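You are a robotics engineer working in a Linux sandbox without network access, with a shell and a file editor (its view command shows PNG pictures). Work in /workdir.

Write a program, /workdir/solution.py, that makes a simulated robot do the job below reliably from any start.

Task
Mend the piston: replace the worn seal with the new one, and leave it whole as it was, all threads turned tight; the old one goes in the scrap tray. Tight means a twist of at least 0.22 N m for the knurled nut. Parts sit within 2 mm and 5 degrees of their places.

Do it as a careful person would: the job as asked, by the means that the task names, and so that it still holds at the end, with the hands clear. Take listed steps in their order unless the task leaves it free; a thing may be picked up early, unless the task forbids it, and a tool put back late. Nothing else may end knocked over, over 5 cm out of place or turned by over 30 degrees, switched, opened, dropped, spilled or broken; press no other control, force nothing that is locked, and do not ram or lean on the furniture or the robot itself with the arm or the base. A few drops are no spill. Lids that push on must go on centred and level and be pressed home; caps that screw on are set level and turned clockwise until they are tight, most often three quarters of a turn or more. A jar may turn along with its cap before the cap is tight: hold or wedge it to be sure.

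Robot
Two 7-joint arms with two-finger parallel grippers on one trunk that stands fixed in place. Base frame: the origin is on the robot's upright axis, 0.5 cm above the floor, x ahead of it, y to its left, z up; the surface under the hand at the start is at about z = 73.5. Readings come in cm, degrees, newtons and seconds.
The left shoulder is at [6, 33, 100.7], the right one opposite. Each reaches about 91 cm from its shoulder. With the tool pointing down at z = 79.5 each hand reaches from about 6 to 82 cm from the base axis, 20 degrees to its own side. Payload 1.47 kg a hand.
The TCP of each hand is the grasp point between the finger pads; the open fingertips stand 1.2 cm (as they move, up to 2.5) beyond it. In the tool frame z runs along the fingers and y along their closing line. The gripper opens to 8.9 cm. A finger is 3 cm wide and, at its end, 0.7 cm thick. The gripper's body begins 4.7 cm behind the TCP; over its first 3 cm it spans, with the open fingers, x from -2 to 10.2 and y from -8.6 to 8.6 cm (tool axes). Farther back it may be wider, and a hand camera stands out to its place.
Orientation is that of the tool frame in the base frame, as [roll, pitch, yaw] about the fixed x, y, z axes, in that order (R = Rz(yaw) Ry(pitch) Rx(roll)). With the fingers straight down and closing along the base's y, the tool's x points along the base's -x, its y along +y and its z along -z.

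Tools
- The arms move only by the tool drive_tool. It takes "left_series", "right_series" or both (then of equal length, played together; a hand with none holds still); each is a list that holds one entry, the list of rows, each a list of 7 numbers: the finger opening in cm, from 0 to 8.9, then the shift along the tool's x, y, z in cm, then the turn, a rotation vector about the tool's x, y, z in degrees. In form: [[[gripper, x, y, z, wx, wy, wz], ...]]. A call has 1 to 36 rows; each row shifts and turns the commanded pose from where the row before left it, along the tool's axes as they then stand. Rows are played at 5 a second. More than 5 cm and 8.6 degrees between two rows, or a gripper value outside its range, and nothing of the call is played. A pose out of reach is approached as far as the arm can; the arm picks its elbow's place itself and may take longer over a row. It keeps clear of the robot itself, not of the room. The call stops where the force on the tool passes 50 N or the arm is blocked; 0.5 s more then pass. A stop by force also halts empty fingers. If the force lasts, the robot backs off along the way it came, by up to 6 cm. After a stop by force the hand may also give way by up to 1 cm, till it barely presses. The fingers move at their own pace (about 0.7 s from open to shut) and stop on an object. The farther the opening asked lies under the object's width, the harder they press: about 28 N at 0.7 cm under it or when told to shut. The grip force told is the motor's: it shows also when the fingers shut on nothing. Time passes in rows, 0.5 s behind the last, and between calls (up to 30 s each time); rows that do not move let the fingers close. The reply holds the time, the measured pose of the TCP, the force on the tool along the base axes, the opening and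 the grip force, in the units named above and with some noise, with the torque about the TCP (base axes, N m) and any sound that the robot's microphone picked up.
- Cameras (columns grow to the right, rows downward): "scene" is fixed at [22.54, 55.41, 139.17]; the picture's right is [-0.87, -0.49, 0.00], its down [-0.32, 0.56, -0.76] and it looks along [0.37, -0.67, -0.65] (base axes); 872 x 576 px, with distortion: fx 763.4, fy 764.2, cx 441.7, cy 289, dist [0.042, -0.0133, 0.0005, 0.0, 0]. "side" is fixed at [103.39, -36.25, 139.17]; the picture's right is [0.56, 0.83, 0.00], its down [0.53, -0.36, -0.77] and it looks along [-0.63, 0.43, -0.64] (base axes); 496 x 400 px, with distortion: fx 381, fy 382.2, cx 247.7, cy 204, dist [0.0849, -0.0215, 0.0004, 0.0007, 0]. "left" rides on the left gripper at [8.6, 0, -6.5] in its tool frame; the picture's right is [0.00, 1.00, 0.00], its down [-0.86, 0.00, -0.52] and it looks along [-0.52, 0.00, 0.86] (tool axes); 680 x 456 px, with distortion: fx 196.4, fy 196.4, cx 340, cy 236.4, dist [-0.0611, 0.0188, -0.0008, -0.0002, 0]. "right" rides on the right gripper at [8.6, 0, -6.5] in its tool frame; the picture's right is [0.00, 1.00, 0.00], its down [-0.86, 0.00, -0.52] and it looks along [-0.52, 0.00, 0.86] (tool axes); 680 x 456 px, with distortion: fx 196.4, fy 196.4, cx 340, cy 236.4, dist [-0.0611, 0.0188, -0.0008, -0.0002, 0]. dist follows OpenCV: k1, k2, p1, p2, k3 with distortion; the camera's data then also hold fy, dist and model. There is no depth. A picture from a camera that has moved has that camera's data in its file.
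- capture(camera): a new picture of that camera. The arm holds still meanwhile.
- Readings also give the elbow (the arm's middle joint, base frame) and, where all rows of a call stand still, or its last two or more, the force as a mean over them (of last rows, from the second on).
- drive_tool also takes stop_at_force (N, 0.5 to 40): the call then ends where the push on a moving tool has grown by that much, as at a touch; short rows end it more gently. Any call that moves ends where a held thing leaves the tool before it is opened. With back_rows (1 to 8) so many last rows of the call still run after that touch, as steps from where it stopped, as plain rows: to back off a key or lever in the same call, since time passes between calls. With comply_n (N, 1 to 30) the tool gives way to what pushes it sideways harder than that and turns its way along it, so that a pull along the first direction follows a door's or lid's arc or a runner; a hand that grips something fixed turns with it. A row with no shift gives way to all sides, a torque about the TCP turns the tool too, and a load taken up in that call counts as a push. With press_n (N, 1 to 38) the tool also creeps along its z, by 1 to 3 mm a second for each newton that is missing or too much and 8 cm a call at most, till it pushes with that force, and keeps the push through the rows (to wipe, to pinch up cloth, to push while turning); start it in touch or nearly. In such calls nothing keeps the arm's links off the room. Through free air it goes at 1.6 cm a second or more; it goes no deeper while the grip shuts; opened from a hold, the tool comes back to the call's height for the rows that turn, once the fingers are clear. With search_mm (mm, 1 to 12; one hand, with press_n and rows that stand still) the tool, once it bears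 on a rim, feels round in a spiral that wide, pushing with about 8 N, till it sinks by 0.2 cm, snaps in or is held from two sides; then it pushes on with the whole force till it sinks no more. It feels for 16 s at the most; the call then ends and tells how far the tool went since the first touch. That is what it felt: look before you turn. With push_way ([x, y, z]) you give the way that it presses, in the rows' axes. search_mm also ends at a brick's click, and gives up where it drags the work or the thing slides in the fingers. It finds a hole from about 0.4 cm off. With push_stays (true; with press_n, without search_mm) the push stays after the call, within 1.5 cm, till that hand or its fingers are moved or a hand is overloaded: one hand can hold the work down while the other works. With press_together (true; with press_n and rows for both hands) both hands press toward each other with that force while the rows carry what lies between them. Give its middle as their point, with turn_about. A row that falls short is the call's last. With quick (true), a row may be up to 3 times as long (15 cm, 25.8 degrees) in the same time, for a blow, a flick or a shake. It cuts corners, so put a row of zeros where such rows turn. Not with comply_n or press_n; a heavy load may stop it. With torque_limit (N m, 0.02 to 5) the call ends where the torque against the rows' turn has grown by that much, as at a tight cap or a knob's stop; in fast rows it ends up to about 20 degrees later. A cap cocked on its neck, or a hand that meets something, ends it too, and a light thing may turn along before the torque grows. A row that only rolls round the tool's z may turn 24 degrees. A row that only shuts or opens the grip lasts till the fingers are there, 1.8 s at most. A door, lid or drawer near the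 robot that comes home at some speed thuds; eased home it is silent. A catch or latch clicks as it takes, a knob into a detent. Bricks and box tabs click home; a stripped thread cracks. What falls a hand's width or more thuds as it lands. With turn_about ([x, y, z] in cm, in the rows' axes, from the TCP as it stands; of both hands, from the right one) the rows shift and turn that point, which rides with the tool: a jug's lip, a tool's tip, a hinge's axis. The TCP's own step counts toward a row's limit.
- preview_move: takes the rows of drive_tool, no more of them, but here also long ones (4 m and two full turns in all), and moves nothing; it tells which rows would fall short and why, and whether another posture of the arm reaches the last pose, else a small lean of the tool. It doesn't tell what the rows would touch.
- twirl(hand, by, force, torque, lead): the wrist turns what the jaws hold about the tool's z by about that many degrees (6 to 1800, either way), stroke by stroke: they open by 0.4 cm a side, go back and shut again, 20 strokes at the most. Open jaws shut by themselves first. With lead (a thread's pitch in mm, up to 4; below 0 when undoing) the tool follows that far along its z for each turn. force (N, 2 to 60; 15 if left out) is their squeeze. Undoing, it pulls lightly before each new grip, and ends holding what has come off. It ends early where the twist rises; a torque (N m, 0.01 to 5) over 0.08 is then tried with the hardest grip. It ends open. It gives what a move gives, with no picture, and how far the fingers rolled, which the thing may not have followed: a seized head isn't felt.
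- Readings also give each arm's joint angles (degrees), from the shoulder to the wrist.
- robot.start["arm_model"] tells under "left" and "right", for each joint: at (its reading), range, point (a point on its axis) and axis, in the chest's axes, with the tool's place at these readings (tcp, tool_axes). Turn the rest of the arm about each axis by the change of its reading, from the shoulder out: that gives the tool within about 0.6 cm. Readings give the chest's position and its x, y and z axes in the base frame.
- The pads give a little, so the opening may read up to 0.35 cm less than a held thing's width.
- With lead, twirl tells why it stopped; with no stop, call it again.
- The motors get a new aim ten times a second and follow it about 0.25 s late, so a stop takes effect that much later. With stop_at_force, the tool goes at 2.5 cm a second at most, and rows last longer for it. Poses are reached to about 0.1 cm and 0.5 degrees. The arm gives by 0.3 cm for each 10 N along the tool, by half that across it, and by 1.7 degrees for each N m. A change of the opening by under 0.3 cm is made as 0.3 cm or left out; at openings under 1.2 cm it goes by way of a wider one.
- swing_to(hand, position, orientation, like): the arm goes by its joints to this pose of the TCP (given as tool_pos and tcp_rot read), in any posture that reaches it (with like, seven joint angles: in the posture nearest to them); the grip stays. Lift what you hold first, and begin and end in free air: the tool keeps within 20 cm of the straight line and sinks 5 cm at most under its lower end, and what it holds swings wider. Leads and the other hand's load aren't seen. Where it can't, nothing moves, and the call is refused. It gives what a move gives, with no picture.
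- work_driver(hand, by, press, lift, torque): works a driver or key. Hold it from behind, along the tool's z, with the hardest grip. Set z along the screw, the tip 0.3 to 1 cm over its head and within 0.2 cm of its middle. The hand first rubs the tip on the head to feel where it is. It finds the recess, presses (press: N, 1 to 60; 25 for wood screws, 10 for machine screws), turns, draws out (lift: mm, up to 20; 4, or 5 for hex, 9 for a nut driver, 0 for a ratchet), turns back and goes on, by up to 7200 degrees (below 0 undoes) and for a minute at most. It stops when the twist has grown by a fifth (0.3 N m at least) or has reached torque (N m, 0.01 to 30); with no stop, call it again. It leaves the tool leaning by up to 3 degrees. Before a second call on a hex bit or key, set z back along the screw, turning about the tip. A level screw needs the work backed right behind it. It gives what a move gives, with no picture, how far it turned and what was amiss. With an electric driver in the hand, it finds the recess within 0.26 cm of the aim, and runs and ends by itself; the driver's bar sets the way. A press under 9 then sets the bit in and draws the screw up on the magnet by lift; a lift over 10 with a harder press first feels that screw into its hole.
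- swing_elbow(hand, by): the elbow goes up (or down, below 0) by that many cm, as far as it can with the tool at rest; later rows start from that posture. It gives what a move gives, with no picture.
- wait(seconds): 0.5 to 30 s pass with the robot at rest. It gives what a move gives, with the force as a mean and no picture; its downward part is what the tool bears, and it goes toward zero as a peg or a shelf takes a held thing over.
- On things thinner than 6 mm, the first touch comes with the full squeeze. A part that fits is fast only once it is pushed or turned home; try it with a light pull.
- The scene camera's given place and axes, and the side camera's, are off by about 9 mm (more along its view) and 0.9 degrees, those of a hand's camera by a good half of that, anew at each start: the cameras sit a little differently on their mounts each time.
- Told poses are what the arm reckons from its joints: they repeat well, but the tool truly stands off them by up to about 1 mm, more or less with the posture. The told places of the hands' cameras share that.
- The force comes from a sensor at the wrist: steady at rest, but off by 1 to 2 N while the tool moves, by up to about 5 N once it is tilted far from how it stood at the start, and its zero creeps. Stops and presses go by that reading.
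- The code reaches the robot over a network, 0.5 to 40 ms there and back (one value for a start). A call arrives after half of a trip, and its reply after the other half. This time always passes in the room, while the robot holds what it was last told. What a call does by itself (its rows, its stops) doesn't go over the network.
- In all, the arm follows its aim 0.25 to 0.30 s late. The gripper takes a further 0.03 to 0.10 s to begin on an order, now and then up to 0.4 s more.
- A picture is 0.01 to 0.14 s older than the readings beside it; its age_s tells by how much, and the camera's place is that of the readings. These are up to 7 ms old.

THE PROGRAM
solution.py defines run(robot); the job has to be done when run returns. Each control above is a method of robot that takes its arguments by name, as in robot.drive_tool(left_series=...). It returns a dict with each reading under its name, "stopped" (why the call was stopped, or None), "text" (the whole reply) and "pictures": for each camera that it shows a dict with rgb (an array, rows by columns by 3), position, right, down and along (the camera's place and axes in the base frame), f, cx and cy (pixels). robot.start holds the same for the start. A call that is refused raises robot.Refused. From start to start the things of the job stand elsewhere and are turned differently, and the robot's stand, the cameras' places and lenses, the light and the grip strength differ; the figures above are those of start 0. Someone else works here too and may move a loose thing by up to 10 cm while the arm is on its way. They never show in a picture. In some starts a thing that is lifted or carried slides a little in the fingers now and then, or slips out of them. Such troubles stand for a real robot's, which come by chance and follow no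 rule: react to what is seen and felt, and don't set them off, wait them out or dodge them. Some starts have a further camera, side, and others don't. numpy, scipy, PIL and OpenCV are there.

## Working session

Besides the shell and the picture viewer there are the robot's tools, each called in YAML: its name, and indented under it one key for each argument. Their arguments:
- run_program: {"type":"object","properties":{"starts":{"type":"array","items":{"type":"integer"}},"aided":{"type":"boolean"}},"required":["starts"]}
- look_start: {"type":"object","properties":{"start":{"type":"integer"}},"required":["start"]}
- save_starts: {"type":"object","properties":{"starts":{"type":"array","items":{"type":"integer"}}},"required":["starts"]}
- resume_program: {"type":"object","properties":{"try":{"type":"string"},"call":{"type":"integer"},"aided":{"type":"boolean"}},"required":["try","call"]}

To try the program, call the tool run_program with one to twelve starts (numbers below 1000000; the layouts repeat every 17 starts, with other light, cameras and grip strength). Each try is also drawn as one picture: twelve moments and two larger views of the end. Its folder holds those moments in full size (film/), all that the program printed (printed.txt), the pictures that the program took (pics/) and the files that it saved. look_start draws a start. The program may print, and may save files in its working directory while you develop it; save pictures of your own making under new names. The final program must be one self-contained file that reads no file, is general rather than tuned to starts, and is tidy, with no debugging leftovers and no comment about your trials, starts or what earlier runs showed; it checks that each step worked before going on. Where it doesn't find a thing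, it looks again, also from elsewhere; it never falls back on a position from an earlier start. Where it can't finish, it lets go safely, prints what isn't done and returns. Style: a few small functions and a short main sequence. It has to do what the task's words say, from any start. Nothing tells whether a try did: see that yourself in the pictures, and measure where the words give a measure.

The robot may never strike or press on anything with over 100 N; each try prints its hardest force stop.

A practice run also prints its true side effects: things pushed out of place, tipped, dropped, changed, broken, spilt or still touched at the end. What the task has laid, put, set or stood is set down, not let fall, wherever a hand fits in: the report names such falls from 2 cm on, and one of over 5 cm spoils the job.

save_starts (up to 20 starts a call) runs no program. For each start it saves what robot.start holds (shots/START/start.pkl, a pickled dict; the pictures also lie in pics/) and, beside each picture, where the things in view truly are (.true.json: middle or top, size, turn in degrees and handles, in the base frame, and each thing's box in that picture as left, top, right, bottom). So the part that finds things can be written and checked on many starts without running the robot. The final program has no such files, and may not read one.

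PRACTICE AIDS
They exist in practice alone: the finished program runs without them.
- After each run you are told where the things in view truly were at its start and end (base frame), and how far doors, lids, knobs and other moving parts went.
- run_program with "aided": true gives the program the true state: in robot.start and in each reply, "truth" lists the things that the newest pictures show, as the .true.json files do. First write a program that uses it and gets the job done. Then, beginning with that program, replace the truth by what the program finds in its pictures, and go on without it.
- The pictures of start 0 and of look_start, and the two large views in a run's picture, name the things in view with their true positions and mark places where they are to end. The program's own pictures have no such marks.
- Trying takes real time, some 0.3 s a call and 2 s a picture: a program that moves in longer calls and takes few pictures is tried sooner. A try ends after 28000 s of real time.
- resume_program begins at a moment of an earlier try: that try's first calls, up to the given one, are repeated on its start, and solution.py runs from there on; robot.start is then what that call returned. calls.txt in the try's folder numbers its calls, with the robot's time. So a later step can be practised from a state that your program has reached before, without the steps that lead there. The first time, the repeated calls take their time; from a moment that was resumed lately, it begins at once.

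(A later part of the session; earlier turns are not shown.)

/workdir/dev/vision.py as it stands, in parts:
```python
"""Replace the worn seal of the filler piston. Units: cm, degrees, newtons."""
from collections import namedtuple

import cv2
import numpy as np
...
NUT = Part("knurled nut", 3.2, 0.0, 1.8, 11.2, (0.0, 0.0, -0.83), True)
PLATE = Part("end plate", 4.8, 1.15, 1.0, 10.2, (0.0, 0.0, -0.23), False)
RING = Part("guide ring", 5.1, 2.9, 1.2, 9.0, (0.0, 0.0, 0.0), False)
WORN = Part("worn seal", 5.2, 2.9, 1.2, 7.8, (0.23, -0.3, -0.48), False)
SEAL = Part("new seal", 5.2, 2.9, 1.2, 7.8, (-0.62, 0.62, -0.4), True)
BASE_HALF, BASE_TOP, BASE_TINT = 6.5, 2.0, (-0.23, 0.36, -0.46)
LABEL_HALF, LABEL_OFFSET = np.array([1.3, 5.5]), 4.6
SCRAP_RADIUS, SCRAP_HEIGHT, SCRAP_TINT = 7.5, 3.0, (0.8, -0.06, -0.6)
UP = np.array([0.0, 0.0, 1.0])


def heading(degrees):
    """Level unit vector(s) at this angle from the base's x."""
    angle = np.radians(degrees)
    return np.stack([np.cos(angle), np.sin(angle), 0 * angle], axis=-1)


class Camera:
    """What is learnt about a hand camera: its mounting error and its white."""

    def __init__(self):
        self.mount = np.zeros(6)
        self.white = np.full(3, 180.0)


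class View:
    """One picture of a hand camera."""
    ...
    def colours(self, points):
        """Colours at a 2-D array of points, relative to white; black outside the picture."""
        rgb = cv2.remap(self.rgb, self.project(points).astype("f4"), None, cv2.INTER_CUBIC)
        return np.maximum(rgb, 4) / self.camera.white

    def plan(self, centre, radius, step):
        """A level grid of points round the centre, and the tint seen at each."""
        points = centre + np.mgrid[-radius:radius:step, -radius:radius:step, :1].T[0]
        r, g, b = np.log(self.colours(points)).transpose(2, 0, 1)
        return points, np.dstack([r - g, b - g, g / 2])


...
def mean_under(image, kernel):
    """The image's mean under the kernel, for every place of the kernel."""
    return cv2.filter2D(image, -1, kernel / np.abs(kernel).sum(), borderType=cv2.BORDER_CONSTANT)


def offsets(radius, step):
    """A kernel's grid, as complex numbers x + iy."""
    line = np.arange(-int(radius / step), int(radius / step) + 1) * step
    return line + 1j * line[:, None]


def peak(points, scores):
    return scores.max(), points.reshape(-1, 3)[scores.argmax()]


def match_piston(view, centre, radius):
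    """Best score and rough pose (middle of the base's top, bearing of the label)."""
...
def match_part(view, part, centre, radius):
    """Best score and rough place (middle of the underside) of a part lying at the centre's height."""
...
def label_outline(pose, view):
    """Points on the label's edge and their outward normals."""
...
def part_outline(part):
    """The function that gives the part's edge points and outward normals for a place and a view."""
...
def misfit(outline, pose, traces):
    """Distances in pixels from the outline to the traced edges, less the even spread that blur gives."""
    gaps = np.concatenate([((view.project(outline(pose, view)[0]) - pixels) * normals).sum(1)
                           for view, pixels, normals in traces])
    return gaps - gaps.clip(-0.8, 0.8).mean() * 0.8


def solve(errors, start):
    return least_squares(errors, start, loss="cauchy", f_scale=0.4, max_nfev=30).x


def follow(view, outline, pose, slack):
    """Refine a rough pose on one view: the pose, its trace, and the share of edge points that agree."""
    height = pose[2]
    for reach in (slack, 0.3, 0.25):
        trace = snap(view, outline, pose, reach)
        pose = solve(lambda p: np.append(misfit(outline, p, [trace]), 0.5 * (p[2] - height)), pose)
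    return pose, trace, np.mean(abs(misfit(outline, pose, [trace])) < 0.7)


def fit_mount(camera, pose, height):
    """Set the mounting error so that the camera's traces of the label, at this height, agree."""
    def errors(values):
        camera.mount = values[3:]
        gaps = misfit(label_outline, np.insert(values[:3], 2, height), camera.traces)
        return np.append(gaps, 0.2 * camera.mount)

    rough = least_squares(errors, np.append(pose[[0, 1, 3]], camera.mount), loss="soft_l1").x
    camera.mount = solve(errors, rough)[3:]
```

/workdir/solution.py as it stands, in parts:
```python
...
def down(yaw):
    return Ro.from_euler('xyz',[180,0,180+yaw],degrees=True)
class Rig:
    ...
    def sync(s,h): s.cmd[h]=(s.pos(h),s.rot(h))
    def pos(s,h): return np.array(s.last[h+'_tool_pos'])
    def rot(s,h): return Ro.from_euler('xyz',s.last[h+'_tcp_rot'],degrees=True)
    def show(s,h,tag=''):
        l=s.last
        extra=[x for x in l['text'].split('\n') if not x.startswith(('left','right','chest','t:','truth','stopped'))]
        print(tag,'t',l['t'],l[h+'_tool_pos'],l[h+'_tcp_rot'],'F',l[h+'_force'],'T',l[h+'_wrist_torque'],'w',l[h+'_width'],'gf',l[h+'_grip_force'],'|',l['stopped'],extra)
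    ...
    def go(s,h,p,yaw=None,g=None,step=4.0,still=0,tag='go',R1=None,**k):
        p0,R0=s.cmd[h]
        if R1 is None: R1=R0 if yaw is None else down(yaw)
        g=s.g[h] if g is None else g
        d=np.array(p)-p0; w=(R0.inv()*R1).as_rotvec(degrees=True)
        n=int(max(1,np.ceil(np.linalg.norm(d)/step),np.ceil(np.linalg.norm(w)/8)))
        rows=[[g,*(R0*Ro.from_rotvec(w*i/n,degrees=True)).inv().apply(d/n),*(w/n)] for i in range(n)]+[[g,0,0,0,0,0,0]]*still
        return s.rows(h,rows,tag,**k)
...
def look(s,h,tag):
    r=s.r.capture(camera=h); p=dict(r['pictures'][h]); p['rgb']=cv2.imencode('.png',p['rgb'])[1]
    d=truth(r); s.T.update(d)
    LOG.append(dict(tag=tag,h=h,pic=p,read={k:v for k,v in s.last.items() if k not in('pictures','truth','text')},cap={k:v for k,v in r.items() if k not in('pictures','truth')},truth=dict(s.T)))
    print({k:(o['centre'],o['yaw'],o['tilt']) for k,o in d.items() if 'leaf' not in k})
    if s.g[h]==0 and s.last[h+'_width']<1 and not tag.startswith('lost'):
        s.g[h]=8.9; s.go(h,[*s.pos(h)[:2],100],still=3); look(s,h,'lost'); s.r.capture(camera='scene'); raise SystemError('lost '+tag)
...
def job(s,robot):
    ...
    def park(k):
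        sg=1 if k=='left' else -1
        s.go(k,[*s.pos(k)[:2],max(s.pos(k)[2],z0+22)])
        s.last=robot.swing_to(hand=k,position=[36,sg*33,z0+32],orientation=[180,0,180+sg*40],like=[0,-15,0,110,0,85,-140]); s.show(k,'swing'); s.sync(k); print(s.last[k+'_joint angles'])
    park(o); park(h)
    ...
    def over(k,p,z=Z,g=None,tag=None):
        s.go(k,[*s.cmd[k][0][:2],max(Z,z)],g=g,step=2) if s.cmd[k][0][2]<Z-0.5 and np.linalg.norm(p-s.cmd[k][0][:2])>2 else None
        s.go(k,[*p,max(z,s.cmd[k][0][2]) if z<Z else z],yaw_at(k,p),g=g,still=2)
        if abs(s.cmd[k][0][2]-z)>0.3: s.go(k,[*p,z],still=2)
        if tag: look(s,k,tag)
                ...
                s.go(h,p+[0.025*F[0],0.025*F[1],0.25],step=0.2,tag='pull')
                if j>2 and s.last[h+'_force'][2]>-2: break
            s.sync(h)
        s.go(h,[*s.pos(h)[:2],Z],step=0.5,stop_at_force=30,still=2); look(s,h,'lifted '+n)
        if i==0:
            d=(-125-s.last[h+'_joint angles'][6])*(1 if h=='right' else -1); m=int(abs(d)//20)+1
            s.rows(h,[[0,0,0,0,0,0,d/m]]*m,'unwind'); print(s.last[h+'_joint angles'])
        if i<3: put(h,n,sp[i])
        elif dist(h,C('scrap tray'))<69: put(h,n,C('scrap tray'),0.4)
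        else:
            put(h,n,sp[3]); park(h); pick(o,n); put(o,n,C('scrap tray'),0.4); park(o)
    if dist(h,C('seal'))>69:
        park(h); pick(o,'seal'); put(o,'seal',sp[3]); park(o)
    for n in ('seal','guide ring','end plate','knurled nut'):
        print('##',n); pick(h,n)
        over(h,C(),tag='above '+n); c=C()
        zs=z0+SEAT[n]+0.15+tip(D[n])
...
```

```bash
cd /workdir && cat >> dev/vision.py <<'E'


def spot_piston(view, centre, radius):
    """The piston as seen in this view near a point of the table, or None."""
    score, pose = match_piston(view, centre + UP * BASE_TOP, radius)
    if score > 0.15:
        sight = follow(view, label_outline, pose, 0.45)
        if sight.agreement > 0.7 and abs(sight.pose[2] - pose[2]) < 4:
            return sight


def spot_part(part, view, centre, radius):
    """The part as seen lying near a point of the table (or on a tray or the base there), or None."""
    matches = [match_part(view, part, centre + UP * floor, radius) for floor in (0.2, 1.1, BASE_TOP)]
    score, place = max(matches, key=lambda m: m[0])
    if score > 0.65:
        sight = follow(view, part_outline(part), place, (part.width - part.bore) / 4)
        if sight.agreement > 0.3 and abs(sight.pose[2] - place[2]) < 4:
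            return sight


def spot_scrap_tray(view, centre, radius):
    """The middle of the scrap tray's floor as seen near a point of the table, or None."""
    lift = UP * SCRAP_HEIGHT * 0.8
    points, tints = view.plan(centre + lift, radius + SCRAP_RADIUS, 0.25)
    disc = abs(offsets(SCRAP_RADIUS, 0.25)) < SCRAP_RADIUS
    red = (tints[..., 0] > SCRAP_REDNESS).astype(float)
    score, place = peak(points - lift + UP * TRAY_FLOOR, mean_under(red, disc))
    if score > 0.5:
        return Sight(place, None, score)


def bare_table(view, centre, tint):
    """Points of the table round the centre, and the radius of bare table round each."""
    points, tints = view.plan(centre, 32, 0.25)
    bare = (abs(cv2.GaussianBlur(tints, (0, 0), 1) - tint) < (0.13, 0.16, 0.4)).all(-1)
    bare[[0, -1]] = bare[:, [0, -1]] = False
    return points, 0.25 * cv2.distanceTransform(bare.astype("u1"), cv2.DIST_L2, 5)
E
python3 - <<'E'
s=open('/workdir/dev/vision.py').read()
s=s.replace("    return pose, trace, np.mean(abs(misfit(outline, pose, [trace])) < 0.7)","    return Sight(pose, trace, np.mean(abs(misfit(outline, pose, [trace])) < 0.7))")
s=s.replace("SCRAP_RADIUS, SCRAP_HEIGHT, SCRAP_TINT = 7.5, 3.0, (0.8, -0.06, -0.6)\n","""SCRAP_RADIUS, SCRAP_HEIGHT, SCRAP_REDNESS, TRAY_FLOOR = 7.5, 3.0, 0.45, 0.4
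HUB_TOP, STUD_TOP, STACK_RADIUS, PITCH_MM, TIGHT_NM = 9.9, 11.9, 2.6, 1.5, 0.32
TABLE_GUESS, TRAVEL, OVERVIEW, REACH = 74.3, 16.5, 29.0, 70.0
""")
s=s.replace('''UP = np.array([0.0, 0.0, 1.0])
''','''UP = np.array([0.0, 0.0, 1.0])

Sight = namedtuple("Sight", "pose trace agreement")


class Trouble(Exception):
    """A step did not work."""


def apart(a, b):
    """Level distance."""
    return np.linalg.norm(a[..., :2] - b[..., :2], axis=-1)


def at_height(place, z):
    return np.array([place[0], place[1], z])
''')
s=s.replace("        self.white = np.full(3, 180.0)\n","        self.white = np.full(3, 180.0)\n        self.traces = []\n")
open('/workdir/dev/vision.py','w').write(s)
E
cat > dev/motion.py <<'E'


def fingertips(opening):
    """How far the fingertips stand beyond the TCP; they swing forward as the jaws close."""
    return np.sqrt(5.5 ** 2 - (opening / 2 - 0.9) ** 2) - 3.0


def pointing_down(yaw):
    return Rotation.from_euler("xyz", [180, 0, 180 + yaw], degrees=True)


class Arm:
    """One arm, always pointing down. Its yaw is the way that its camera looks."""

    def __init__(self, robot, side):
        self.robot, self.side, self.sign = robot, side, 1 if side == "left" else -1
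        self.shoulder = np.add(robot.start["chest position"], robot.start["arm_model"][side]["point"][0])
        self.camera, self.calibrated = Camera(), False
        self.jaws, self.held, self.hold = 8.8, None, None
        self.read(robot.start)

    def read(self, reply):
        self.pos, self.force, angles, joints, self.width = (
            np.array(reply[f"{self.side}_{key}"]) for key in ("tool_pos", "force", "tcp_rot", "joint angles", "width"))
        self.rot = Rotation.from_euler("xyz", angles, degrees=True)
        self.yaw, self.wrist, self.stopped = angles[2] - 180, joints[6], reply["stopped"] or ""
        if self.held and self.width < self.held.width - 1.2:
            raise Trouble(f"the {self.held.name} is not in the fingers")

    def drive(self, rows, **options):
        series = [[[float(value) for value in (self.jaws, *row)] for row in rows]]
        self.read(self.robot.drive_tool(**{f"{self.side}_series": series}, **options))

    def twirl(self, **options):
        """Turn the nut till the robot gives a reason to stop; returns that reason."""
        for _ in range(4):
            self.read(self.robot.twirl(hand=self.side, **options))
            if self.stopped:
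                break
        return self.stopped

    def look(self):
        return View(self.robot.capture(camera=self.side)["pictures"][self.side], self.camera)

    def set_jaws(self, opening, held=None):
        self.jaws, self.held = opening, held
        self.drive(np.zeros((3, 6)))

    def distance(self, place):
        return apart(place, self.shoulder)

    def bearing(self, place):
        return np.degrees(np.arctan2(*(place[:2] - self.shoulder[:2])[::-1]))

    def yaws(self, place):
        """The yaws that the wrist allows at this place, the handiest first."""
        twists = np.arange(35, 311, 5)
        handiest = max(35, -self.sign * self.bearing(place))
        return self.bearing(place) + self.sign * twists[np.argsort(abs(twists - handiest))]

    def glide(self, target, yaw=None, step=4.0, **options):
        """One straight move. The wrist turns the way round that stays inside its range."""
        turn = 0 if yaw is None else (yaw - self.yaw + 180) % 360 - 180
        wrist = self.wrist + self.sign * (turn - self.bearing(target) + self.bearing(self.pos))
        if yaw is not None and abs(wrist) > 180:
            turn -= 360 * self.sign * np.sign(wrist)
        count = int(max(np.linalg.norm(target - self.pos) / step, abs(turn) / 7.5)) + 1
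        turns = [self.rot] + [pointing_down(self.yaw + turn * (i + 1) / count) for i in range(min(count, 34))]
        rows = [[*a.inv().apply(target - self.pos) / count, *(a.inv() * b).as_rotvec(degrees=True)]
                for a, b in zip(turns, turns[1:])]
        self.drive(rows + [np.zeros(6)] * 2, **options)

    def move(self, target, yaw=None, within=0.25, **options):
        """Move through free air and make sure that the hand got there."""
        for _ in range(4):
            self.glide(target, yaw, **options)
            turned = yaw is None or abs((yaw - self.yaw + 180) % 360 - 180) < 3
            if turned and np.linalg.norm(target - self.pos) < within:
                return
        if np.linalg.norm(target - self.pos) > within + 0.3:
            raise Trouble(f"the {self.side} hand does not get to {target.round(1)}")

    def nudge(self, rise, free):
        """A small step up or down that yields to sideways force; returns the push (a pull is below 0)."""
        shift = at_height(0.025 * (self.force - free), rise)
        self.drive([[*self.rot.inv().apply(shift) / 2, 0, 0, 0]] * 2)
        return self.force[2] - free[2]

    def descend(self, target, step=0.25):
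        """Go down to the target, or till the tool bears on something; tells whether it does."""
        free = self.force
        for _ in range(8):
            self.glide(target, step=step, stop_at_force=3)
            if self.stopped and self.nudge(-0.2, free) > 1.8:
                return True
            if self.pos[2] < target[2] + 0.15:
                return False
        return True

    def push(self, force, lowest, free):
        """Push down step by step till this force or this height is reached."""
        for _ in range(30):
            if self.pos[2] < lowest or self.nudge(-0.25, free) > force:
                return

    def wiggle(self, radius):
        """Circle under a light push, so that the held part finds what it goes over."""
        radii = np.r_[np.linspace(0, 1, 9), np.ones(12), np.linspace(0.8, 0, 4)] * radius
        path = np.diff(heading(45 * np.arange(25)) * radii[:, None], axis=0)
        self.drive(np.c_[path, np.zeros((24, 3))], press_n=3)

    def tcp_for(self, place):
        """Where the TCP must be for the held part's underside to be at this place."""
        return place - self.rot.apply(self.hold)


class Bench:
    """The two arms, and where the things are."""

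    def __init__(self, robot):
        self.arms = [Arm(robot, "left"), Arm(robot, "right")]
        self.arm = None
        self.table, self.table_felt, self.table_tint = TABLE_GUESS, False, None
        self.piston = self.scrap = np.array([58.0, 0.0, TABLE_GUESS])
        self.places = dict.fromkeys((NUT, PLATE, RING, WORN, SEAL), self.piston)
        self.on_piston = {NUT, PLATE, RING, WORN}
        self.attempt = 0

    def above(self, place, height):
        return at_height(place, self.table + height)

    def rise(self):
        arm = self.arm
        if arm.pos[2] < self.table + TRAVEL - 0.7:
            arm.move(self.above(arm.pos, TRAVEL), within=0.6, step=0.5, stop_at_force=15)

    def travel(self, place, yaw=None, within=0.25):
        arm = self.arm
        if arm.distance(place) > REACH:
            raise Trouble(f"{place[:2].round(1)} is out of reach")
        self.rise()
        arm.move(self.above(place, TRAVEL), arm.yaws(place)[0] if yaw is None else yaw, within)

    def park(self):
        """Take the working arm out of the way, into an easy posture."""
        arm = self.arm
        self.rise()
        arm.move(at_height(arm.pos - 5 * heading(arm.bearing(arm.pos)), max(arm.pos[2], self.table + 23)), within=2)
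        arm.read(arm.robot.swing_to(hand=arm.side, position=[36, 33 * arm.sign, float(self.table + 32)],
                                    orientation=[180, 0, 180 + 40 * arm.sign], like=[0, -15, 0, 110, 0, 85, -140]))

    def choose_arm(self, place, goal):
        """Go on with the arm that reaches the place and, if it can be, the goal too."""
        def strain(arm):
            stretch = max(arm.distance(place), arm.distance(goal), 66)
            return arm.distance(place) > REACH, stretch - (arm is self.arm) / 10

        best = min(self.arms, key=strain)
        if best is not self.arm:
            self.park()
            self.arm = best
        if not best.calibrated:
            self.calibrate()

    def peek(self, place, height=TRAVEL, yaw=None):
        """A view from above the place, or from as near to it as the arm gets."""
        arm = self.arm
        excess = max(0, arm.distance(place) - REACH + 0.5 + 0.45 * (height - TRAVEL))
        self.rise()
        arm.move(self.above(place, height) - excess * heading(arm.bearing(place)),
                 arm.yaws(place)[0] if yaw is None else yaw, within=1)
        return arm.look()

    def search(self, name, spot, near):
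        """Look for a thing where it was, then from other places."""
        lookouts = [np.array([x, y * self.arm.sign]) for x, y in ((58, 8), (50, -12), (54, 28), (38, 0), (66, 0))]
        for place, height, radius in [(near, TRAVEL, 12)] + [(p, OVERVIEW, 34) for p in lookouts]:
            sight = spot(self.peek(place, height), self.above(place, 0), radius)
            if sight:
                return sight
        raise Trouble(f"the {name} is nowhere to be seen")

    def visit(self, name, spot, near):
        """Find a thing and end above it, having seen it from there."""
        for _ in range(4):
            sight = self.search(name, spot, near)
            if apart(sight.pose, near) < 2 and self.arm.pos[2] < self.table + TRAVEL + 2:
                break
            near = sight.pose
        return sight

    def visit_piston(self):
        self.piston = self.visit("piston", spot_piston, self.piston).pose

    def visit_scrap_tray(self):
        self.scrap = self.visit("scrap tray", spot_scrap_tray, self.scrap).pose

    def calibrate(self):
        """Learn the hand camera's mounting error and its white from views of the piston's label."""
        arm, camera = self.arm, self.arm.camera
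        pose = self.piston = self.search("piston", spot_piston, self.piston).pose
        label = pose[:3] + LABEL_OFFSET * heading(pose[3])
        sights = []
        for ahead, aside, height, twist in ((2, 0, TRAVEL, 140), (9, -7, OVERVIEW, 70), (9, 7, TRAVEL, 35), (1, 0, TRAVEL, 30)):
            yaw = arm.bearing(label) + arm.sign * twist
            place = label + (8.6 - ahead) * heading(yaw) + aside * heading(yaw + 90 * arm.sign)
            sights.append(spot_piston(self.peek(place, height, yaw), self.above(pose, 0), 3))
        camera.traces = [sight.trace for sight in sights if sight]
        if len(camera.traces) < 3 or fit_mount(camera, pose, self.table + BASE_TOP) < 0.8:
            camera.mount = np.zeros(6)
            raise Trouble("the views of the piston do not agree")
        sight = self.visit("piston", spot_piston, pose)
        self.piston, view = sight.pose, sight.trace[0]
        points, normals = label_outline(self.piston, view)
        camera.white = camera.white * np.median(view.colours((points - 0.4 * normals)[None])[0], axis=0)
        points, tints = view.plan(self.above(self.piston, 0), 12, 0.25)
        self.table_tint = np.median(tints[abs(apart(points, self.piston) - 10) < 0.7], axis=0)
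        arm.calibrated = True

    def feel_top(self, part, force=0):
        """Touch the part on the piston, and push it on with up to this force; gives its height over its seat."""
        arm = self.arm
        arm.jaws = 1.6 if part is NUT else 3.5
        self.visit_piston()
        self.travel(self.piston)
        home = self.above(self.piston, part.seat + part.height + fingertips(arm.jaws))
        free = arm.force
        if arm.descend(home - UP * (0.8 if self.table_felt else 3), step=0.3) and force:
            arm.push(force, home[2] + 0.1, free)
        return arm.pos[2] - home[2]

    def gripping_pose(self, place):
        """Where and at which yaw to grip a lying part so that the hand stays clear of the piston."""
        away = (place - at_height(self.piston, place[2])) / apart(place, self.piston)
        place = place + away * np.clip(5.2 - apart(place, self.piston), 0, 1.2)
        yaws = np.roll(self.arm.yaws(place), -12 * (self.attempt // 2))
        to_piston = self.piston[:3] - place
        ahead, aside = heading(yaws) @ to_piston, heading(yaws + 90) @ to_piston
        gaps = np.max([ahead - 2, -ahead - 11, abs(aside) - 9], axis=0) - STACK_RADIUS
        return place, yaws[np.minimum(gaps, 2).argmax()]

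    def find(self, part):
        """Measure where a lying part is, from high and from near; ends just above it with open jaws."""
        arm, spot = self.arm, partial(spot_part, part)
        arm.jaws = part.width + 2.2
        far = self.visit(part.name, spot, self.places[part])
        self.places[part] = far.pose
        place, yaw = self.gripping_pose(far.pose)
        self.travel(place, yaw)
        if arm.descend(self.above(place, 7.5), step=0.5):
            raise Trouble(f"something is in the way above the {part.name}")
        near = spot(arm.look(), self.above(far.pose, 0), 1.5)
        if not near or apart(near.pose, far.pose) > 1.2:
            raise Trouble(f"the {part.name} is not where it was seen")
        self.places[part] = solve(lambda p: misfit(part_outline(part), p, [far.trace, near.trace]), near.pose)

    def free_spot(self):
        """A bare place on the table near the piston, if possible one that both arms reach."""
        for back, height in ((12, TRAVEL + 5), (8, OVERVIEW)):
            view = self.peek(self.piston[:3] - [back, 0, 0], height)
            points, room = bare_table(view, self.above(self.piston, 0), self.table_tint)
            for part, place in self.places.items():
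                if part not in self.on_piston and part is not self.arm.held:
                    room = np.minimum(room, apart(points, place) - part.width / 2)
            distance = apart(points, self.piston)
            usable = (room > 5.3) & (distance > 13.5) & (self.arm.distance(points) < 67) & (points[..., 0] > 25)
            cost = distance + 2 * (7 - room).clip(0) + 2 * (points[..., 0] - self.piston[0] + 5).clip(0)
            cost += sum((arm.distance(points) - 65).clip(0) for arm in self.arms) * 2
            if usable.any():
                return points[usable][cost[usable].argmin()]
        raise Trouble("there is no bare place on the table")


def survey(bench):
    """Find the things, and feel the table's true height by the top of the nut."""
    for bench.arm in bench.arms:
        bench.park()
    bench.piston = bench.search("piston", spot_piston, None).pose
    bench.choose_arm(bench.piston, bench.piston)
    lift = bench.feel_top(NUT)
    if abs(lift) > 2.5:
        raise Trouble("the top of the piston was not felt")
    bench.table, bench.table_felt = bench.table + lift, True
    fit_mount(bench.arm.camera, bench.piston, bench.table + BASE_TOP)
    bench.scrap = bench.search("scrap tray", spot_scrap_tray, None).pose
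    bench.places[SEAL] = bench.search(SEAL.name, partial(spot_part, SEAL), None).pose


def grip(arm, part, place):
    """Shut the jaws on the part, whose underside is at the place."""
    arm.hold = arm.rot.inv().apply(place - arm.pos) * [1, 0, 1]
    arm.set_jaws(part.width - 1.7, held=part)
    if arm.width > part.width + 0.4:
        arm.set_jaws(part.width + 2.2)
        raise Trouble(f"the jaws met something wider than the {part.name}")


def pull_off(bench):
    """Draw the held seal off its hub, without lifting the piston."""
    arm, free = bench.arm, bench.arm.force
    for _ in range(30):
        pull = -arm.nudge(0.25, free)
        if pull < 2 and arm.pos[2] > arm.tcp_for(bench.above(bench.piston, HUB_TOP - 1))[2]:
            return True
        if pull > 21:
            break
    return False


def take_off(bench, part):
    """Take the part off the piston; tells whether it was there."""
    arm = bench.arm
    lift = bench.feel_top(part)
    arm.move(arm.pos + UP, within=0.6)
    if lift < -0.5:
        return False
    arm.set_jaws(part.width + 2.2)
    place = bench.above(bench.piston, part.seat + lift)
    if arm.descend(place + UP * (0.2 + fingertips(part.width)), step=0.5):
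        raise Trouble(f"the fingers do not get round the {part.name}")
    grip(arm, part, place)
    if part is NUT:
        loose = "off its thread" in arm.twirl(by=-1800, force=40, lead=-PITCH_MM)
    else:
        loose = part not in (WORN, SEAL) or pull_off(bench)
    if not loose:
        arm.set_jaws(part.width + 1.4)
        raise Trouble(f"the {part.name} does not come off")
    return True


def pick_up(bench, part):
    """Pick the part up from wherever it lies."""
    arm = bench.arm
    bench.find(part)
    place = bench.places[part]
    target = bench.gripping_pose(place)[0] + UP * (0.2 + fingertips(part.width))
    if arm.descend(target, step=0.5) and arm.pos[2] > target[2] + 0.4:
        raise Trouble(f"the fingers do not get round the {part.name}")
    grip(arm, part, place)


def take(bench, part, goal):
    """Get the part into a hand and lift it, with the goal in mind."""
    if part in bench.on_piston:
        bench.choose_arm(bench.piston, goal)
        take_off(bench, part)
        bench.on_piston.remove(part)
    if not bench.arm.held:
        bench.choose_arm(bench.places[part], goal)
        pick_up(bench, part)
    bench.rise()


def fetch(bench, part, goal):
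    """Get the part squarely into a hand that reaches the goal, by way of the table if need be."""
    take(bench, part, goal)
    if bench.arm.distance(goal) > REACH or abs(bench.arm.hold[0]) > 0.3:
        set_down(bench, bench.free_spot())
        take(bench, part, goal)


def set_down(bench, place):
    """Lower the held part till it rests at the place, and let go."""
    arm, part = bench.arm, bench.arm.held
    bench.travel(*bench.gripping_pose(place))
    rest = arm.tcp_for(place)
    if arm.descend(rest + UP * 1.6, step=0.5) or (arm.descend(rest - UP * 0.8) and arm.pos[2] > rest[2] + 0.9):
        raise Trouble(f"something lies where the {part.name} is to go")
    bench.places[part] = place
    arm.set_jaws(part.width + 1.0)
    bench.rise()


def put_aside(bench, part):
    take(bench, part, bench.piston)
    set_down(bench, bench.free_spot())


def scrap(bench, part):
    fetch(bench, part, bench.scrap)
    bench.visit_scrap_tray()
    set_down(bench, bench.scrap)
    bench.visit_scrap_tray()
    bench.places[part] = bench.search(part.name, partial(spot_part, part), bench.scrap).pose
    if apart(bench.places[part], bench.scrap) > 5.5:
        raise Trouble(f"the {part.name} is not in the scrap tray")


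def refit(bench, part):
    """Put the part on the piston and make sure that it sits on its seat."""
    fetch(bench, part, bench.piston)
    arm = bench.arm
    bench.visit_piston()
    rim = arm.tcp_for(bench.above(bench.piston, HUB_TOP if part.bore > 2 else STUD_TOP))
    home = arm.tcp_for(bench.above(bench.piston, part.seat))
    bench.travel(home)
    free = arm.force
    if not arm.descend(rim + UP, step=0.5):
        arm.descend(home - UP * 0.4)
    if arm.pos[2] > home[2] + 0.25:
        arm.wiggle(0.25 + 0.05 * bench.attempt)
        arm.push(20 if part is SEAL else 2, home[2] - 0.4, free)
    if part in (RING, PLATE) and arm.pos[2] > rim[2] - 0.2:
        raise Trouble(f"the {part.name} does not go on")
    bench.on_piston.add(part)
    tight = part is not NUT or "rose" in arm.twirl(by=1800, force=30, lead=PITCH_MM, torque=TIGHT_NM)
    arm.set_jaws(part.width + 1.4)
    bench.rise()
    lift = bench.feel_top(part, force={SEAL: 36, NUT: 0}.get(part, 8))
    if abs(lift) > 0.18 or not tight:
        raise Trouble(f"the {part.name} is not home")


def empty_hand(bench):
    """After trouble: set down what is still held, or else note where it was lost; then draw back."""
    arm, part = bench.arm, bench.arm.held
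    if part and arm.width > part.width - 1.2:
        bench.on_piston.discard(part)
        set_down(bench, bench.free_spot())
    elif part:
        if apart(arm.pos, bench.piston) < 12:
            bench.on_piston.add(part)
        bench.places[part] = arm.pos
        arm.set_jaws(part.width + 1.4)
    bench.rise()


def insist(bench, step, *parts):
    """Do a step; after trouble, empty the hand and do it again."""
    for bench.attempt in range(6):
        try:
            if bench.attempt:
                empty_hand(bench)
            return step(bench, *parts)
        except (Trouble, bench.arm.robot.Refused) as trouble:
            print(f"{step.__name__}: {trouble}")
    raise Trouble("it failed again and again")


def run(robot):
    bench = Bench(robot)
    insist(bench, survey)
    for part in (NUT, PLATE, RING):
        insist(bench, put_aside, part)
    insist(bench, scrap, WORN)
    for part in (SEAL, RING, PLATE, NUT):
        insist(bench, refit, part)
    bench.park()
    print("done")
E
python3 - <<'E'
s=open('/workdir/dev/motion.py').read()
s=s.replace('''        for place, height, radius in [(near, TRAVEL, 12)] + [(p, OVERVIEW, 34) for p in lookouts]:''','''        first = [] if near is None else [(near, TRAVEL, 12)]
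        for place, height, radius in first + [(p, OVERVIEW, 34) for p in lookouts]:''')
s=s.replace("        self.arm = None\n","        self.arm = self.arms[0]\n")
s=s.replace('''        self.piston = self.scrap = np.array([58.0, 0.0, TABLE_GUESS])
        self.places = dict.fromkeys((NUT, PLATE, RING, WORN, SEAL), self.piston)
''','''        self.piston = self.scrap = None
        self.places = {}
''')
s=s.replace('''        bench.on_piston.remove(part)
''','''        bench.on_piston.remove(part)
        bench.places.setdefault(part, bench.piston[:3])
''')
open('/workdir/dev/motion.py','w').write(s)
s=open('/workdir/dev/vision.py').read()
s=s.replace("from collections import namedtuple\n","from collections import namedtuple\nfrom functools import partial\n")
s=s.replace("    camera.mount = solve(errors, rough)[3:]\n","    return np.mean(abs(errors(solve(errors, rough))) < 0.7)\n")
open('/workdir/dev/vision.py','w').write(s)
E
cat > dev/dbg.py <<'E'


# ---- development wrapper ----
import pickle, sys, builtins, traceback
np.set_printoptions(precision=2, suppress=True, linewidth=200)
_f = open('trace.txt', 'w'); _LOG = []; _T = {}; _B = []
def _log(*a): builtins.print(*a, file=_f, flush=True)
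def print(*a): _log('!!', *a); builtins.print(*a)
def _where():
    return '/'.join(f.name for f in traceback.extract_stack() if f.filename == _where.__code__.co_filename and f.name[0] not in '_<' and f.name not in ('run', 'insist', 'drive', 'glide'))
class _Spy:
    def __init__(s, r): s._r = r; s.start = r.start; s.Refused = r.Refused; s.n = 0; s.last = r.start; s._truth(r.start)
    def _truth(s, r):
        t = r.get('truth', [])
        if isinstance(t, dict): t = t['things']
        d = {o['name']: (o['centre'], o['yaw'], o['tilt']) for o in t if 'centre' in o}
        ch = {k: v for k, v in d.items() if _T.get(k) != v}; _T.update(d)
        if ch: _log('     ', ch)
    def __getattr__(s, name):
        def _call(**k):
            if '_hook' in globals(): _hook(s, name, k, _where())
            r = getattr(s._r, name)(**k); s.n += 1
            if name == 'capture':
                h = k['camera']; p = dict(r['pictures'][h]); p['rgb'] = cv2.imencode('.png', p['rgb'])[1]; s._truth(r)
                _LOG.append(dict(n=s.n, tag=_where(), h=h, pic=p, truth=dict(_T), cam=(_B[0].arm.camera.mount.copy(), _B[0].arm.camera.white.copy()), table=_B[0].table,
                                 read={q: v for q, v in s.last.items() if q not in ('pictures', 'truth', 'text')}))
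                return r
            h = k.get('hand') or ('left' if 'left_series' in k else 'right'); s.last = r
            extra = [x[:150] for x in r['text'].split('\n') if not x.startswith(('left_', 'right_', 'chest', 't:', 'truth', 'stopped'))]
            st = (r['stopped'] or '').replace("the force on the tool changed by as much as was asked; the commanded pose now lies on the row's line, as far along as the tool got", 'touch').replace('stopped in ', '')
            _log(s.n, r['t'], _where(), h[0], r[h + '_tool_pos'], r[h + '_tcp_rot'], 'F', r[h + '_force'], 'Tz', r[h + '_wrist_torque'][2], 'w', r[h + '_width'], 'gf', r[h + '_grip_force'], 'j7', r[h + '_joint angles'][6], st, *extra)
            return r
        return _call
def _wrap(name, show):
    f = globals()[name]
    def _g(*a, **k):
        r = f(*a, **k); _log('   >', name, show(a, r)); return r
    globals()[name] = _g
_sight = lambda a, r: (a[0].name if isinstance(a[0], Part) else '', r and (r.pose, round(float(r.agreement), 2)))
for _n in ('spot_piston', 'spot_part', 'spot_scrap_tray'): _wrap(_n, _sight)
_wrap('fit_mount', lambda a, r: (a[0].mount, r))
_TN = lambda p: 'seal' if p is SEAL else p.name
_wrap('grip', lambda a, r: (a[1].name, 'hold', a[0].hold, 'err', a[2] + UP * a[1].height / 2 - _T[_TN(a[1])][0] if _TN(a[1]) in _T else None))
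_ft = Bench.feel_top
def _feel(s, part, *a, **k):
    r = _ft(s, part, *a, **k); _log('   > feel_top', part.name, round(r, 2), 'axis err', s.piston[:2] - _T['filler piston'][0][:2] if _T else None); return r
Bench.feel_top = _feel
_bi = Bench.__init__
def _init(s, r): _B.append(s); _bi(s, r)
Bench.__init__ = _init
_run = run
def run(robot):
    try: _run(_Spy(robot))
    finally: pickle.dump(_LOG, open('log.pkl', 'wb'))
E
cat dev/vision.py dev/motion.py dev/dbg.py > solution.py && cd tmp && python3 -c "import sys; sys.path.insert(0,'..'); import solution; print(solution.fingertips(5.2),solution.fingertips(3.4),solution.fingertips(1.6))"
```

```text
2.2306787322488084 2.441507144165116 2.499090833947008
```

run_program:
  starts: [13]
  aided: true

```text
start 13: the program ran to its end; ended at 668 s after 254 calls; force stops 0; side effects: none; picture: runs/010_start13/film.png
truly, at the start (base frame, cm): filler piston middle [61.2, 6.5, 79.0], turned -79.0 degrees; seal middle [61.8, -20.7, 74.0], turned -66.0 degrees; guide ring middle [61.2, 6.5, 82.6], turned -79.0 degrees; end plate middle [61.2, 6.5, 83.7], turned -79.0 degrees; knurled nut middle [61.2, 6.5, 85.1], turned -79.0 degrees; worn seal middle [61.2, 6.5, 81.4], turned -79.0 degrees; scrap tray top [58.9, 23.1, 73.4], turned -73.0 degrees; scrap tray middle [58.9, 23.1, 74.5], turned -73.0 degrees
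truly, at the end (base frame, cm): filler piston middle [61.2, 6.5, 79.0], turned -79.0 degrees; seal middle [61.2, 6.5, 81.4], turned -44.0 degrees; guide ring middle [61.1, 6.5, 82.6], turned -79.0 degrees; end plate middle [61.1, 6.4, 83.7], turned -80.0 degrees; knurled nut middle [61.2, 6.5, 85.1], turned 76.0 degrees; worn seal middle [59.0, 22.9, 74.0], turned -64.0 degrees; scrap tray top [58.9, 23.1, 73.4], turned -73.0 degrees; scrap tray middle [58.9, 23.1, 74.5], turned -73.0 degrees; service tray middle [61.8, -20.7, 73.6], turned -66.0 degrees
done
```

```bash
cd /workdir; grep -E "> (grip|feel_top|fit_mount|spot_scrap)|!!|None$" runs/010_start13/trace.txt | cut -c1-170; grep -E "^[0-9]+ [0-9.]+ refit/(descend|wiggle|push|twirl|set_jaws)" runs/010_start13/trace.txt | awk '!/push/ || n++%4==0' | cut -c1-210
```

```text
   > fit_mount (array([ 0.33,  0.73, -1.11,  0.1 ,  0.37,  0.24]), np.float64(1.0))
   > feel_top knurled nut -1.23 axis err [ 0.02 -0.03]
   > fit_mount (array([ 0.33,  0.12, -0.05,  0.15,  0.38,  0.24]), np.float64(1.0))
   > spot_scrap_tray ('', (array([59.  , 23.25, 73.47]), 0.95))
   > feel_top knurled nut -0.01 axis err [ 0.02 -0.02]
   > grip ('knurled nut', 'hold', array([-0.02,  0.  ,  2.63]), 'err', array([ 0.02, -0.02,  0.06]))
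   > feel_top end plate -0.0 axis err [-0.01 -0.01]
   > grip ('end plate', 'hold', array([-0.02,  0.  ,  2.52]), 'err', array([-0.01, -0.01,  0.07]))
   > feel_top guide ring -0.01 axis err [ 0.03 -0.04]
   > grip ('guide ring', 'hold', array([ 0.02, -0.  ,  2.44]), 'err', array([ 0.03, -0.04,  0.06]))
   > feel_top worn seal 0.02 axis err [ 0.01 -0.02]
   > grip ('worn seal', 'hold', array([-0.02, -0.  ,  2.44]), 'err', array([ 0.01, -0.02,  0.09]))
   > spot_scrap_tray ('', (array([59.  , 23.  , 73.47]), 0.9))
   > spot_scrap_tray ('', (array([59.25, 23.25, 73.47]), 0.85))
   > fit_mount (array([-0.4 , -0.18, -0.46,  0.35, -0.05,  0.34]), np.float64(1.0))
   > grip ('new seal', 'hold', array([-0.01, -0.  ,  2.45]), 'err', array([0.11, 0.  , 0.05]))
   > feel_top new seal 0.1 axis err [0.03 0.02]
   > grip ('guide ring', 'hold', array([-0.  ,  0.  ,  2.42]), 'err', array([ 0.06, -0.05,  0.13]))
   > feel_top guide ring 0.01 axis err [ 0.02 -0.02]
   > grip ('end plate', 'hold', array([0.  , 0.  , 2.41]), 'err', array([ 0.03, -0.02,  0.17]))
   > feel_top end plate -0.0 axis err [-0.   -0.04]
   > grip ('knurled nut', 'hold', array([ 0.06, -0.  ,  2.63]), 'err', array([ 0.09, -0.06,  0.02]))
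   > feel_top knurled nut -0.03 axis err [ 0.01 -0.01]
!! done
144 372.1 refit/descend r [61.23, 6.48, 86.41] [-179.8, 0.3, -179.8] F [-0.1, 0.1, 0.2] Tz 0.01 w 4.99 gf 27.8 j7 -146.0  right joints allow a turn about the tool's z of: [340.0, -30.0]
145 373.9 refit/descend r [61.22, 6.61, 85.44] [-180.0, 0.0, -179.8] F [0.6, 0.3, 0.6] Tz 0.0 w 5.04 gf 27.0 j7 -146.1 row 6 (right hand): touch right joints allow a turn about the tool's z of: [340.0, -30.0]
146 374.8 refit/descend/nudge r [61.23, 6.61, 85.43] [-180.0, 0.0, -179.8] F [-0.9, -0.8, 3.6] Tz 0.01 w 5.04 gf 28.4 j7 -146.1  right joints allow a turn about the tool's z of: [340.0, -30.0]
147 380.2 refit/wiggle r [61.25, 6.53, 85.23] [179.9, -0.1, -179.8] F [-0.3, 0.2, 2.9] Tz 0.02 w 5.04 gf 28.0 j7 -146.0  right joints allow a turn about the tool's z of: [340.0, -30.0]
148 381.1 refit/push/nudge r [61.25, 6.53, 85.23] [179.9, -0.1, -179.8] F [-1.5, -0.9, 5.8] Tz 0.02 w 5.04 gf 27.9 j7 -146.0  right joints allow a turn about the tool's z of: [340.0, -30.0]
152 384.9 refit/push/nudge r [61.23, 6.54, 84.97] [179.6, 0.4, -179.8] F [-1.5, -1.1, 13.4] Tz 0.03 w 5.04 gf 27.6 j7 -145.9  right joints allow a turn about the tool's z of: [340.0, -40.0]
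156 388.7 refit/push/nudge r [61.21, 6.53, 84.19] [179.5, 0.7, -179.9] F [-0.4, -0.6, 14.9] Tz 0.03 w 5.04 gf 28.3 j7 -145.9  right joints allow a turn about the tool's z of: [340.0, -40.0]
160 392.5 refit/push/nudge r [61.21, 6.5, 83.35] [179.6, 0.6, -179.8] F [-1.0, -1.2, 17.6] Tz 0.04 w 5.04 gf 27.3 j7 -145.9  right joints allow a turn about the tool's z of: [340.0, -40.0]
163 396.6 refit/set_jaws r [61.22, 6.5, 83.34] [179.6, 0.5, -179.8] F [0.3, -0.1, 0.4] Tz 0.02 w 6.56 gf 0.0 j7 -145.7  right joints allow a turn about the tool's z of: [340.0, -40.0]
194 450.7 refit/descend l [61.28, 6.48, 86.37] [-179.8, -0.1, -170.8] F [0.0, -0.1, -0.9] Tz 0.0 w 5.08 gf 28.2 j7 -148.3  left joints allow a turn about the tool's z of: [30.0, -350.0]
195 453.2 refit/descend l [61.24, 6.5, 84.53] [179.9, 0.1, -170.8] F [0.1, 0.0, 0.0] Tz 0.0 w 5.08 gf 27.3 j7 -147.9 row 10 (left hand): touch left joints allow a turn about the tool's z of: [30.0, -350.0]
196 454.2 refit/descend/nudge l [61.24, 6.5, 84.53] [179.9, 0.1, -170.9] F [-1.6, 1.1, 3.2] Tz -0.01 w 5.08 gf 28.1 j7 -148.0  left joints allow a turn about the tool's z of: [30.0, -350.0]
197 455.5 refit/set_jaws l [61.22, 6.5, 84.36] [179.9, 0.1, -170.9] F [-0.1, 0.3, -0.6] Tz 0.0 w 6.49 gf 0.0 j7 -148.0  left joints allow a turn about the tool's z of: [30.0, -350.0]
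216 492.1 refit/descend l [61.22, 6.49, 88.36] [179.6, 0.0, -170.8] F [0.1, 0.1, -2.1] Tz 0.0 w 4.8 gf 27.7 j7 -147.2  left joints allow a turn about the tool's z of: [30.0, -350.0]
217 495.2 refit/descend l [61.24, 6.44, 85.79] [-179.7, 0.1, -170.8] F [-0.1, 0.2, -0.2] Tz 0.0 w 4.8 gf 28.1 j7 -147.5 row 13 (left hand): touch left joints allow a turn about the tool's z of: [30.0, -350.0]
218 496.1 refit/descend/nudge l [61.24, 6.44, 85.79] [-179.7, 0.1, -170.8] F [-0.7, 0.5, 1.8] Tz 0.01 w 4.8 gf 28.4 j7 -147.5  left joints allow a turn about the tool's z of: [30.0, -350.0]
219 497.5 refit/set_jaws l [61.23, 6.44, 85.61] [-179.7, 0.1, -170.8] F [-0.1, -0.1, -0.6] Tz -0.01 w 6.25 gf 0.1 j7 -147.6  left joints allow a turn about the tool's z of: [30.0, -350.0]
238 532.5 refit/descend l [61.25, 6.47, 88.55] [-179.8, 0.3, -170.6] F [0.1, 0.0, -0.8] Tz 0.0 w 3.41 gf 27.9 j7 -146.4  left joints allow a turn about the tool's z of: [30.0, -350.0]
239 534.3 refit/descend l [61.3, 6.47, 87.43] [179.8, -0.1, -170.6] F [0.4, 0.0, 0.0] Tz 0.01 w 3.41 gf 28.2 j7 -146.3 row 7 (left hand): touch left joints allow a turn about the tool's z of: [30.0, -350.0]
240 535.3 refit/descend/nudge l [61.3, 6.47, 87.43] [179.8, -0.1, -170.6] F [-1.3, 0.7, 3.1] Tz 0.01 w 3.41 gf 28.1 j7 -146.3  left joints allow a turn about the tool's z of: [30.0, -350.0]
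241 540.6 refit/wiggle l [61.29, 6.47, 87.43] [179.8, 0.0, -170.6] F [0.4, 2.0, 2.2] Tz -0.02 w 3.41 gf 27.9 j7 -146.1  left joints allow a turn about the tool's z of: [30.0, -350.0]
243 604.5 refit/twirl l [61.18, 6.5, 87.01] [180.0, -0.1, 179.5] F [0.5, 0.2, -0.2] Tz 0.0 w 5.08 gf 0.1 j7 -143.5  fingers rolled: 910.0 strokes: 6
244 653.0 refit/twirl l [61.26, 6.51, 86.78] [179.4, 0.1, -141.0] F [0.2, 0.0, -0.1] Tz 0.0 w 5.08 gf 0.0 j7 -105.2 the twist at the wrist rose to the torque asked for fingers rolled: 509.0 strokes: 5
245 654.4 refit/set_jaws l [61.26, 6.51, 86.78] [179.4, 0.1, -141.0] F [0.3, 0.0, -0.2] Tz 0.0 w 4.55 gf 0.1 j7 -105.2  left joints allow a turn about the tool's z of: [80.0, -310.0]
```

```bash
cd /workdir && python3 - <<'E'
s=open('dev/motion.py').read()
i=s.index("    def glide"); j=s.index("    def move")
s=s[:i]+'''    def turn_to(self, target, yaw):
        """The turn to this yaw at the target, the way round that stays inside the wrist's range."""
        turn = (yaw - self.yaw + 180) % 360 - 180
        wrist = self.wrist + self.sign * (turn - self.bearing(target) + self.bearing(self.pos))
        return turn - 360 * self.sign * np.sign(wrist) * (abs(wrist) > 180)

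    def glide(self, target, yaw=None, step=4.0, **options):
        """One straight move; given a yaw, the tool also turns to it and is set upright."""
        turn = 0 if yaw is None else self.turn_to(target, yaw)
        count = int(max(np.linalg.norm(target - self.pos) / step, abs(turn) / 7.5)) + 1
        turns = [self.rot if yaw is None or i == 0 else pointing_down(self.yaw + turn * i / count)
                 for i in range(min(count, 34) + 1)]
        rows = [[*a.inv().apply(target - self.pos) / count, *(a.inv() * b).as_rotvec(degrees=True)]
                for a, b in zip(turns, turns[1:])]
        self.drive(rows + [np.zeros(6)] * 2, **options)

'''+s[j:]
s=s.replace("arm.push(20 if part is SEAL","arm.push(23 if part is SEAL").replace("abs(lift) > 0.18","abs(lift) > 0.28").replace("arm.push(force, home[2] + 0.1, free)","arm.push(force, home[2] + 0.15, free)")
open('dev/motion.py','w').write(s)
s=open('dev/dbg.py').read()
s=s.replace("'truth', 'stopped'))]","'truth', 'stopped')) and 'joints allow' not in x]")
open('dev/dbg.py','w').write(s)
E
cat > dev/sum.py <<'E'
import sys,re,numpy as np
np.set_printoptions(precision=2,suppress=True,linewidth=200)
from numpy import array
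for d in sys.argv[1:]:
    T=open(d+'/trace.txt').read().split('\n')
    g=[eval(l.split('grip ',1)[1]) for l in T if '> grip' in l]
    f=[l.split('feel_top ')[1] for l in T if '> feel_top' in l]
    lifts=[float(re.search(r' (-?[\d.]+) axis',x)[1]) for x in f]
    ax=[np.abs(np.array(x.split('[')[1][:-1].split(),float)).max() for x in f if '[' in x]
    F=lambda key:[eval(l.split(' F ')[1].split(' Tz')[0])[2] for l in T if key in l]
    pull=F('pull_off/nudge'); push=F('refit/push/nudge')
    print(d[5:],'lifts',np.array(lifts[1:]),'ax',max(ax,default=0),'pull',min(pull,default=0),'push',np.median(push[2:12]).round(1) if len(push)>2 else 0,'wig',sum('/wiggle' in l for l in T))
    if g and g[0][4] is not None: print('    err',*[np.array([np.linalg.norm(x[4][:2]),x[4][2]]) for x in g[4:]])
    for l in T:
        if (l.startswith('!!') and 'done' not in l and 'mended' not in l) or 'reach' in l or 'left the tool' in l or 'blocked' in l: print('    ',l[:300])
E
cat dev/vision.py dev/motion.py dev/dbg.py > solution.py
```

```text
(no output)
```

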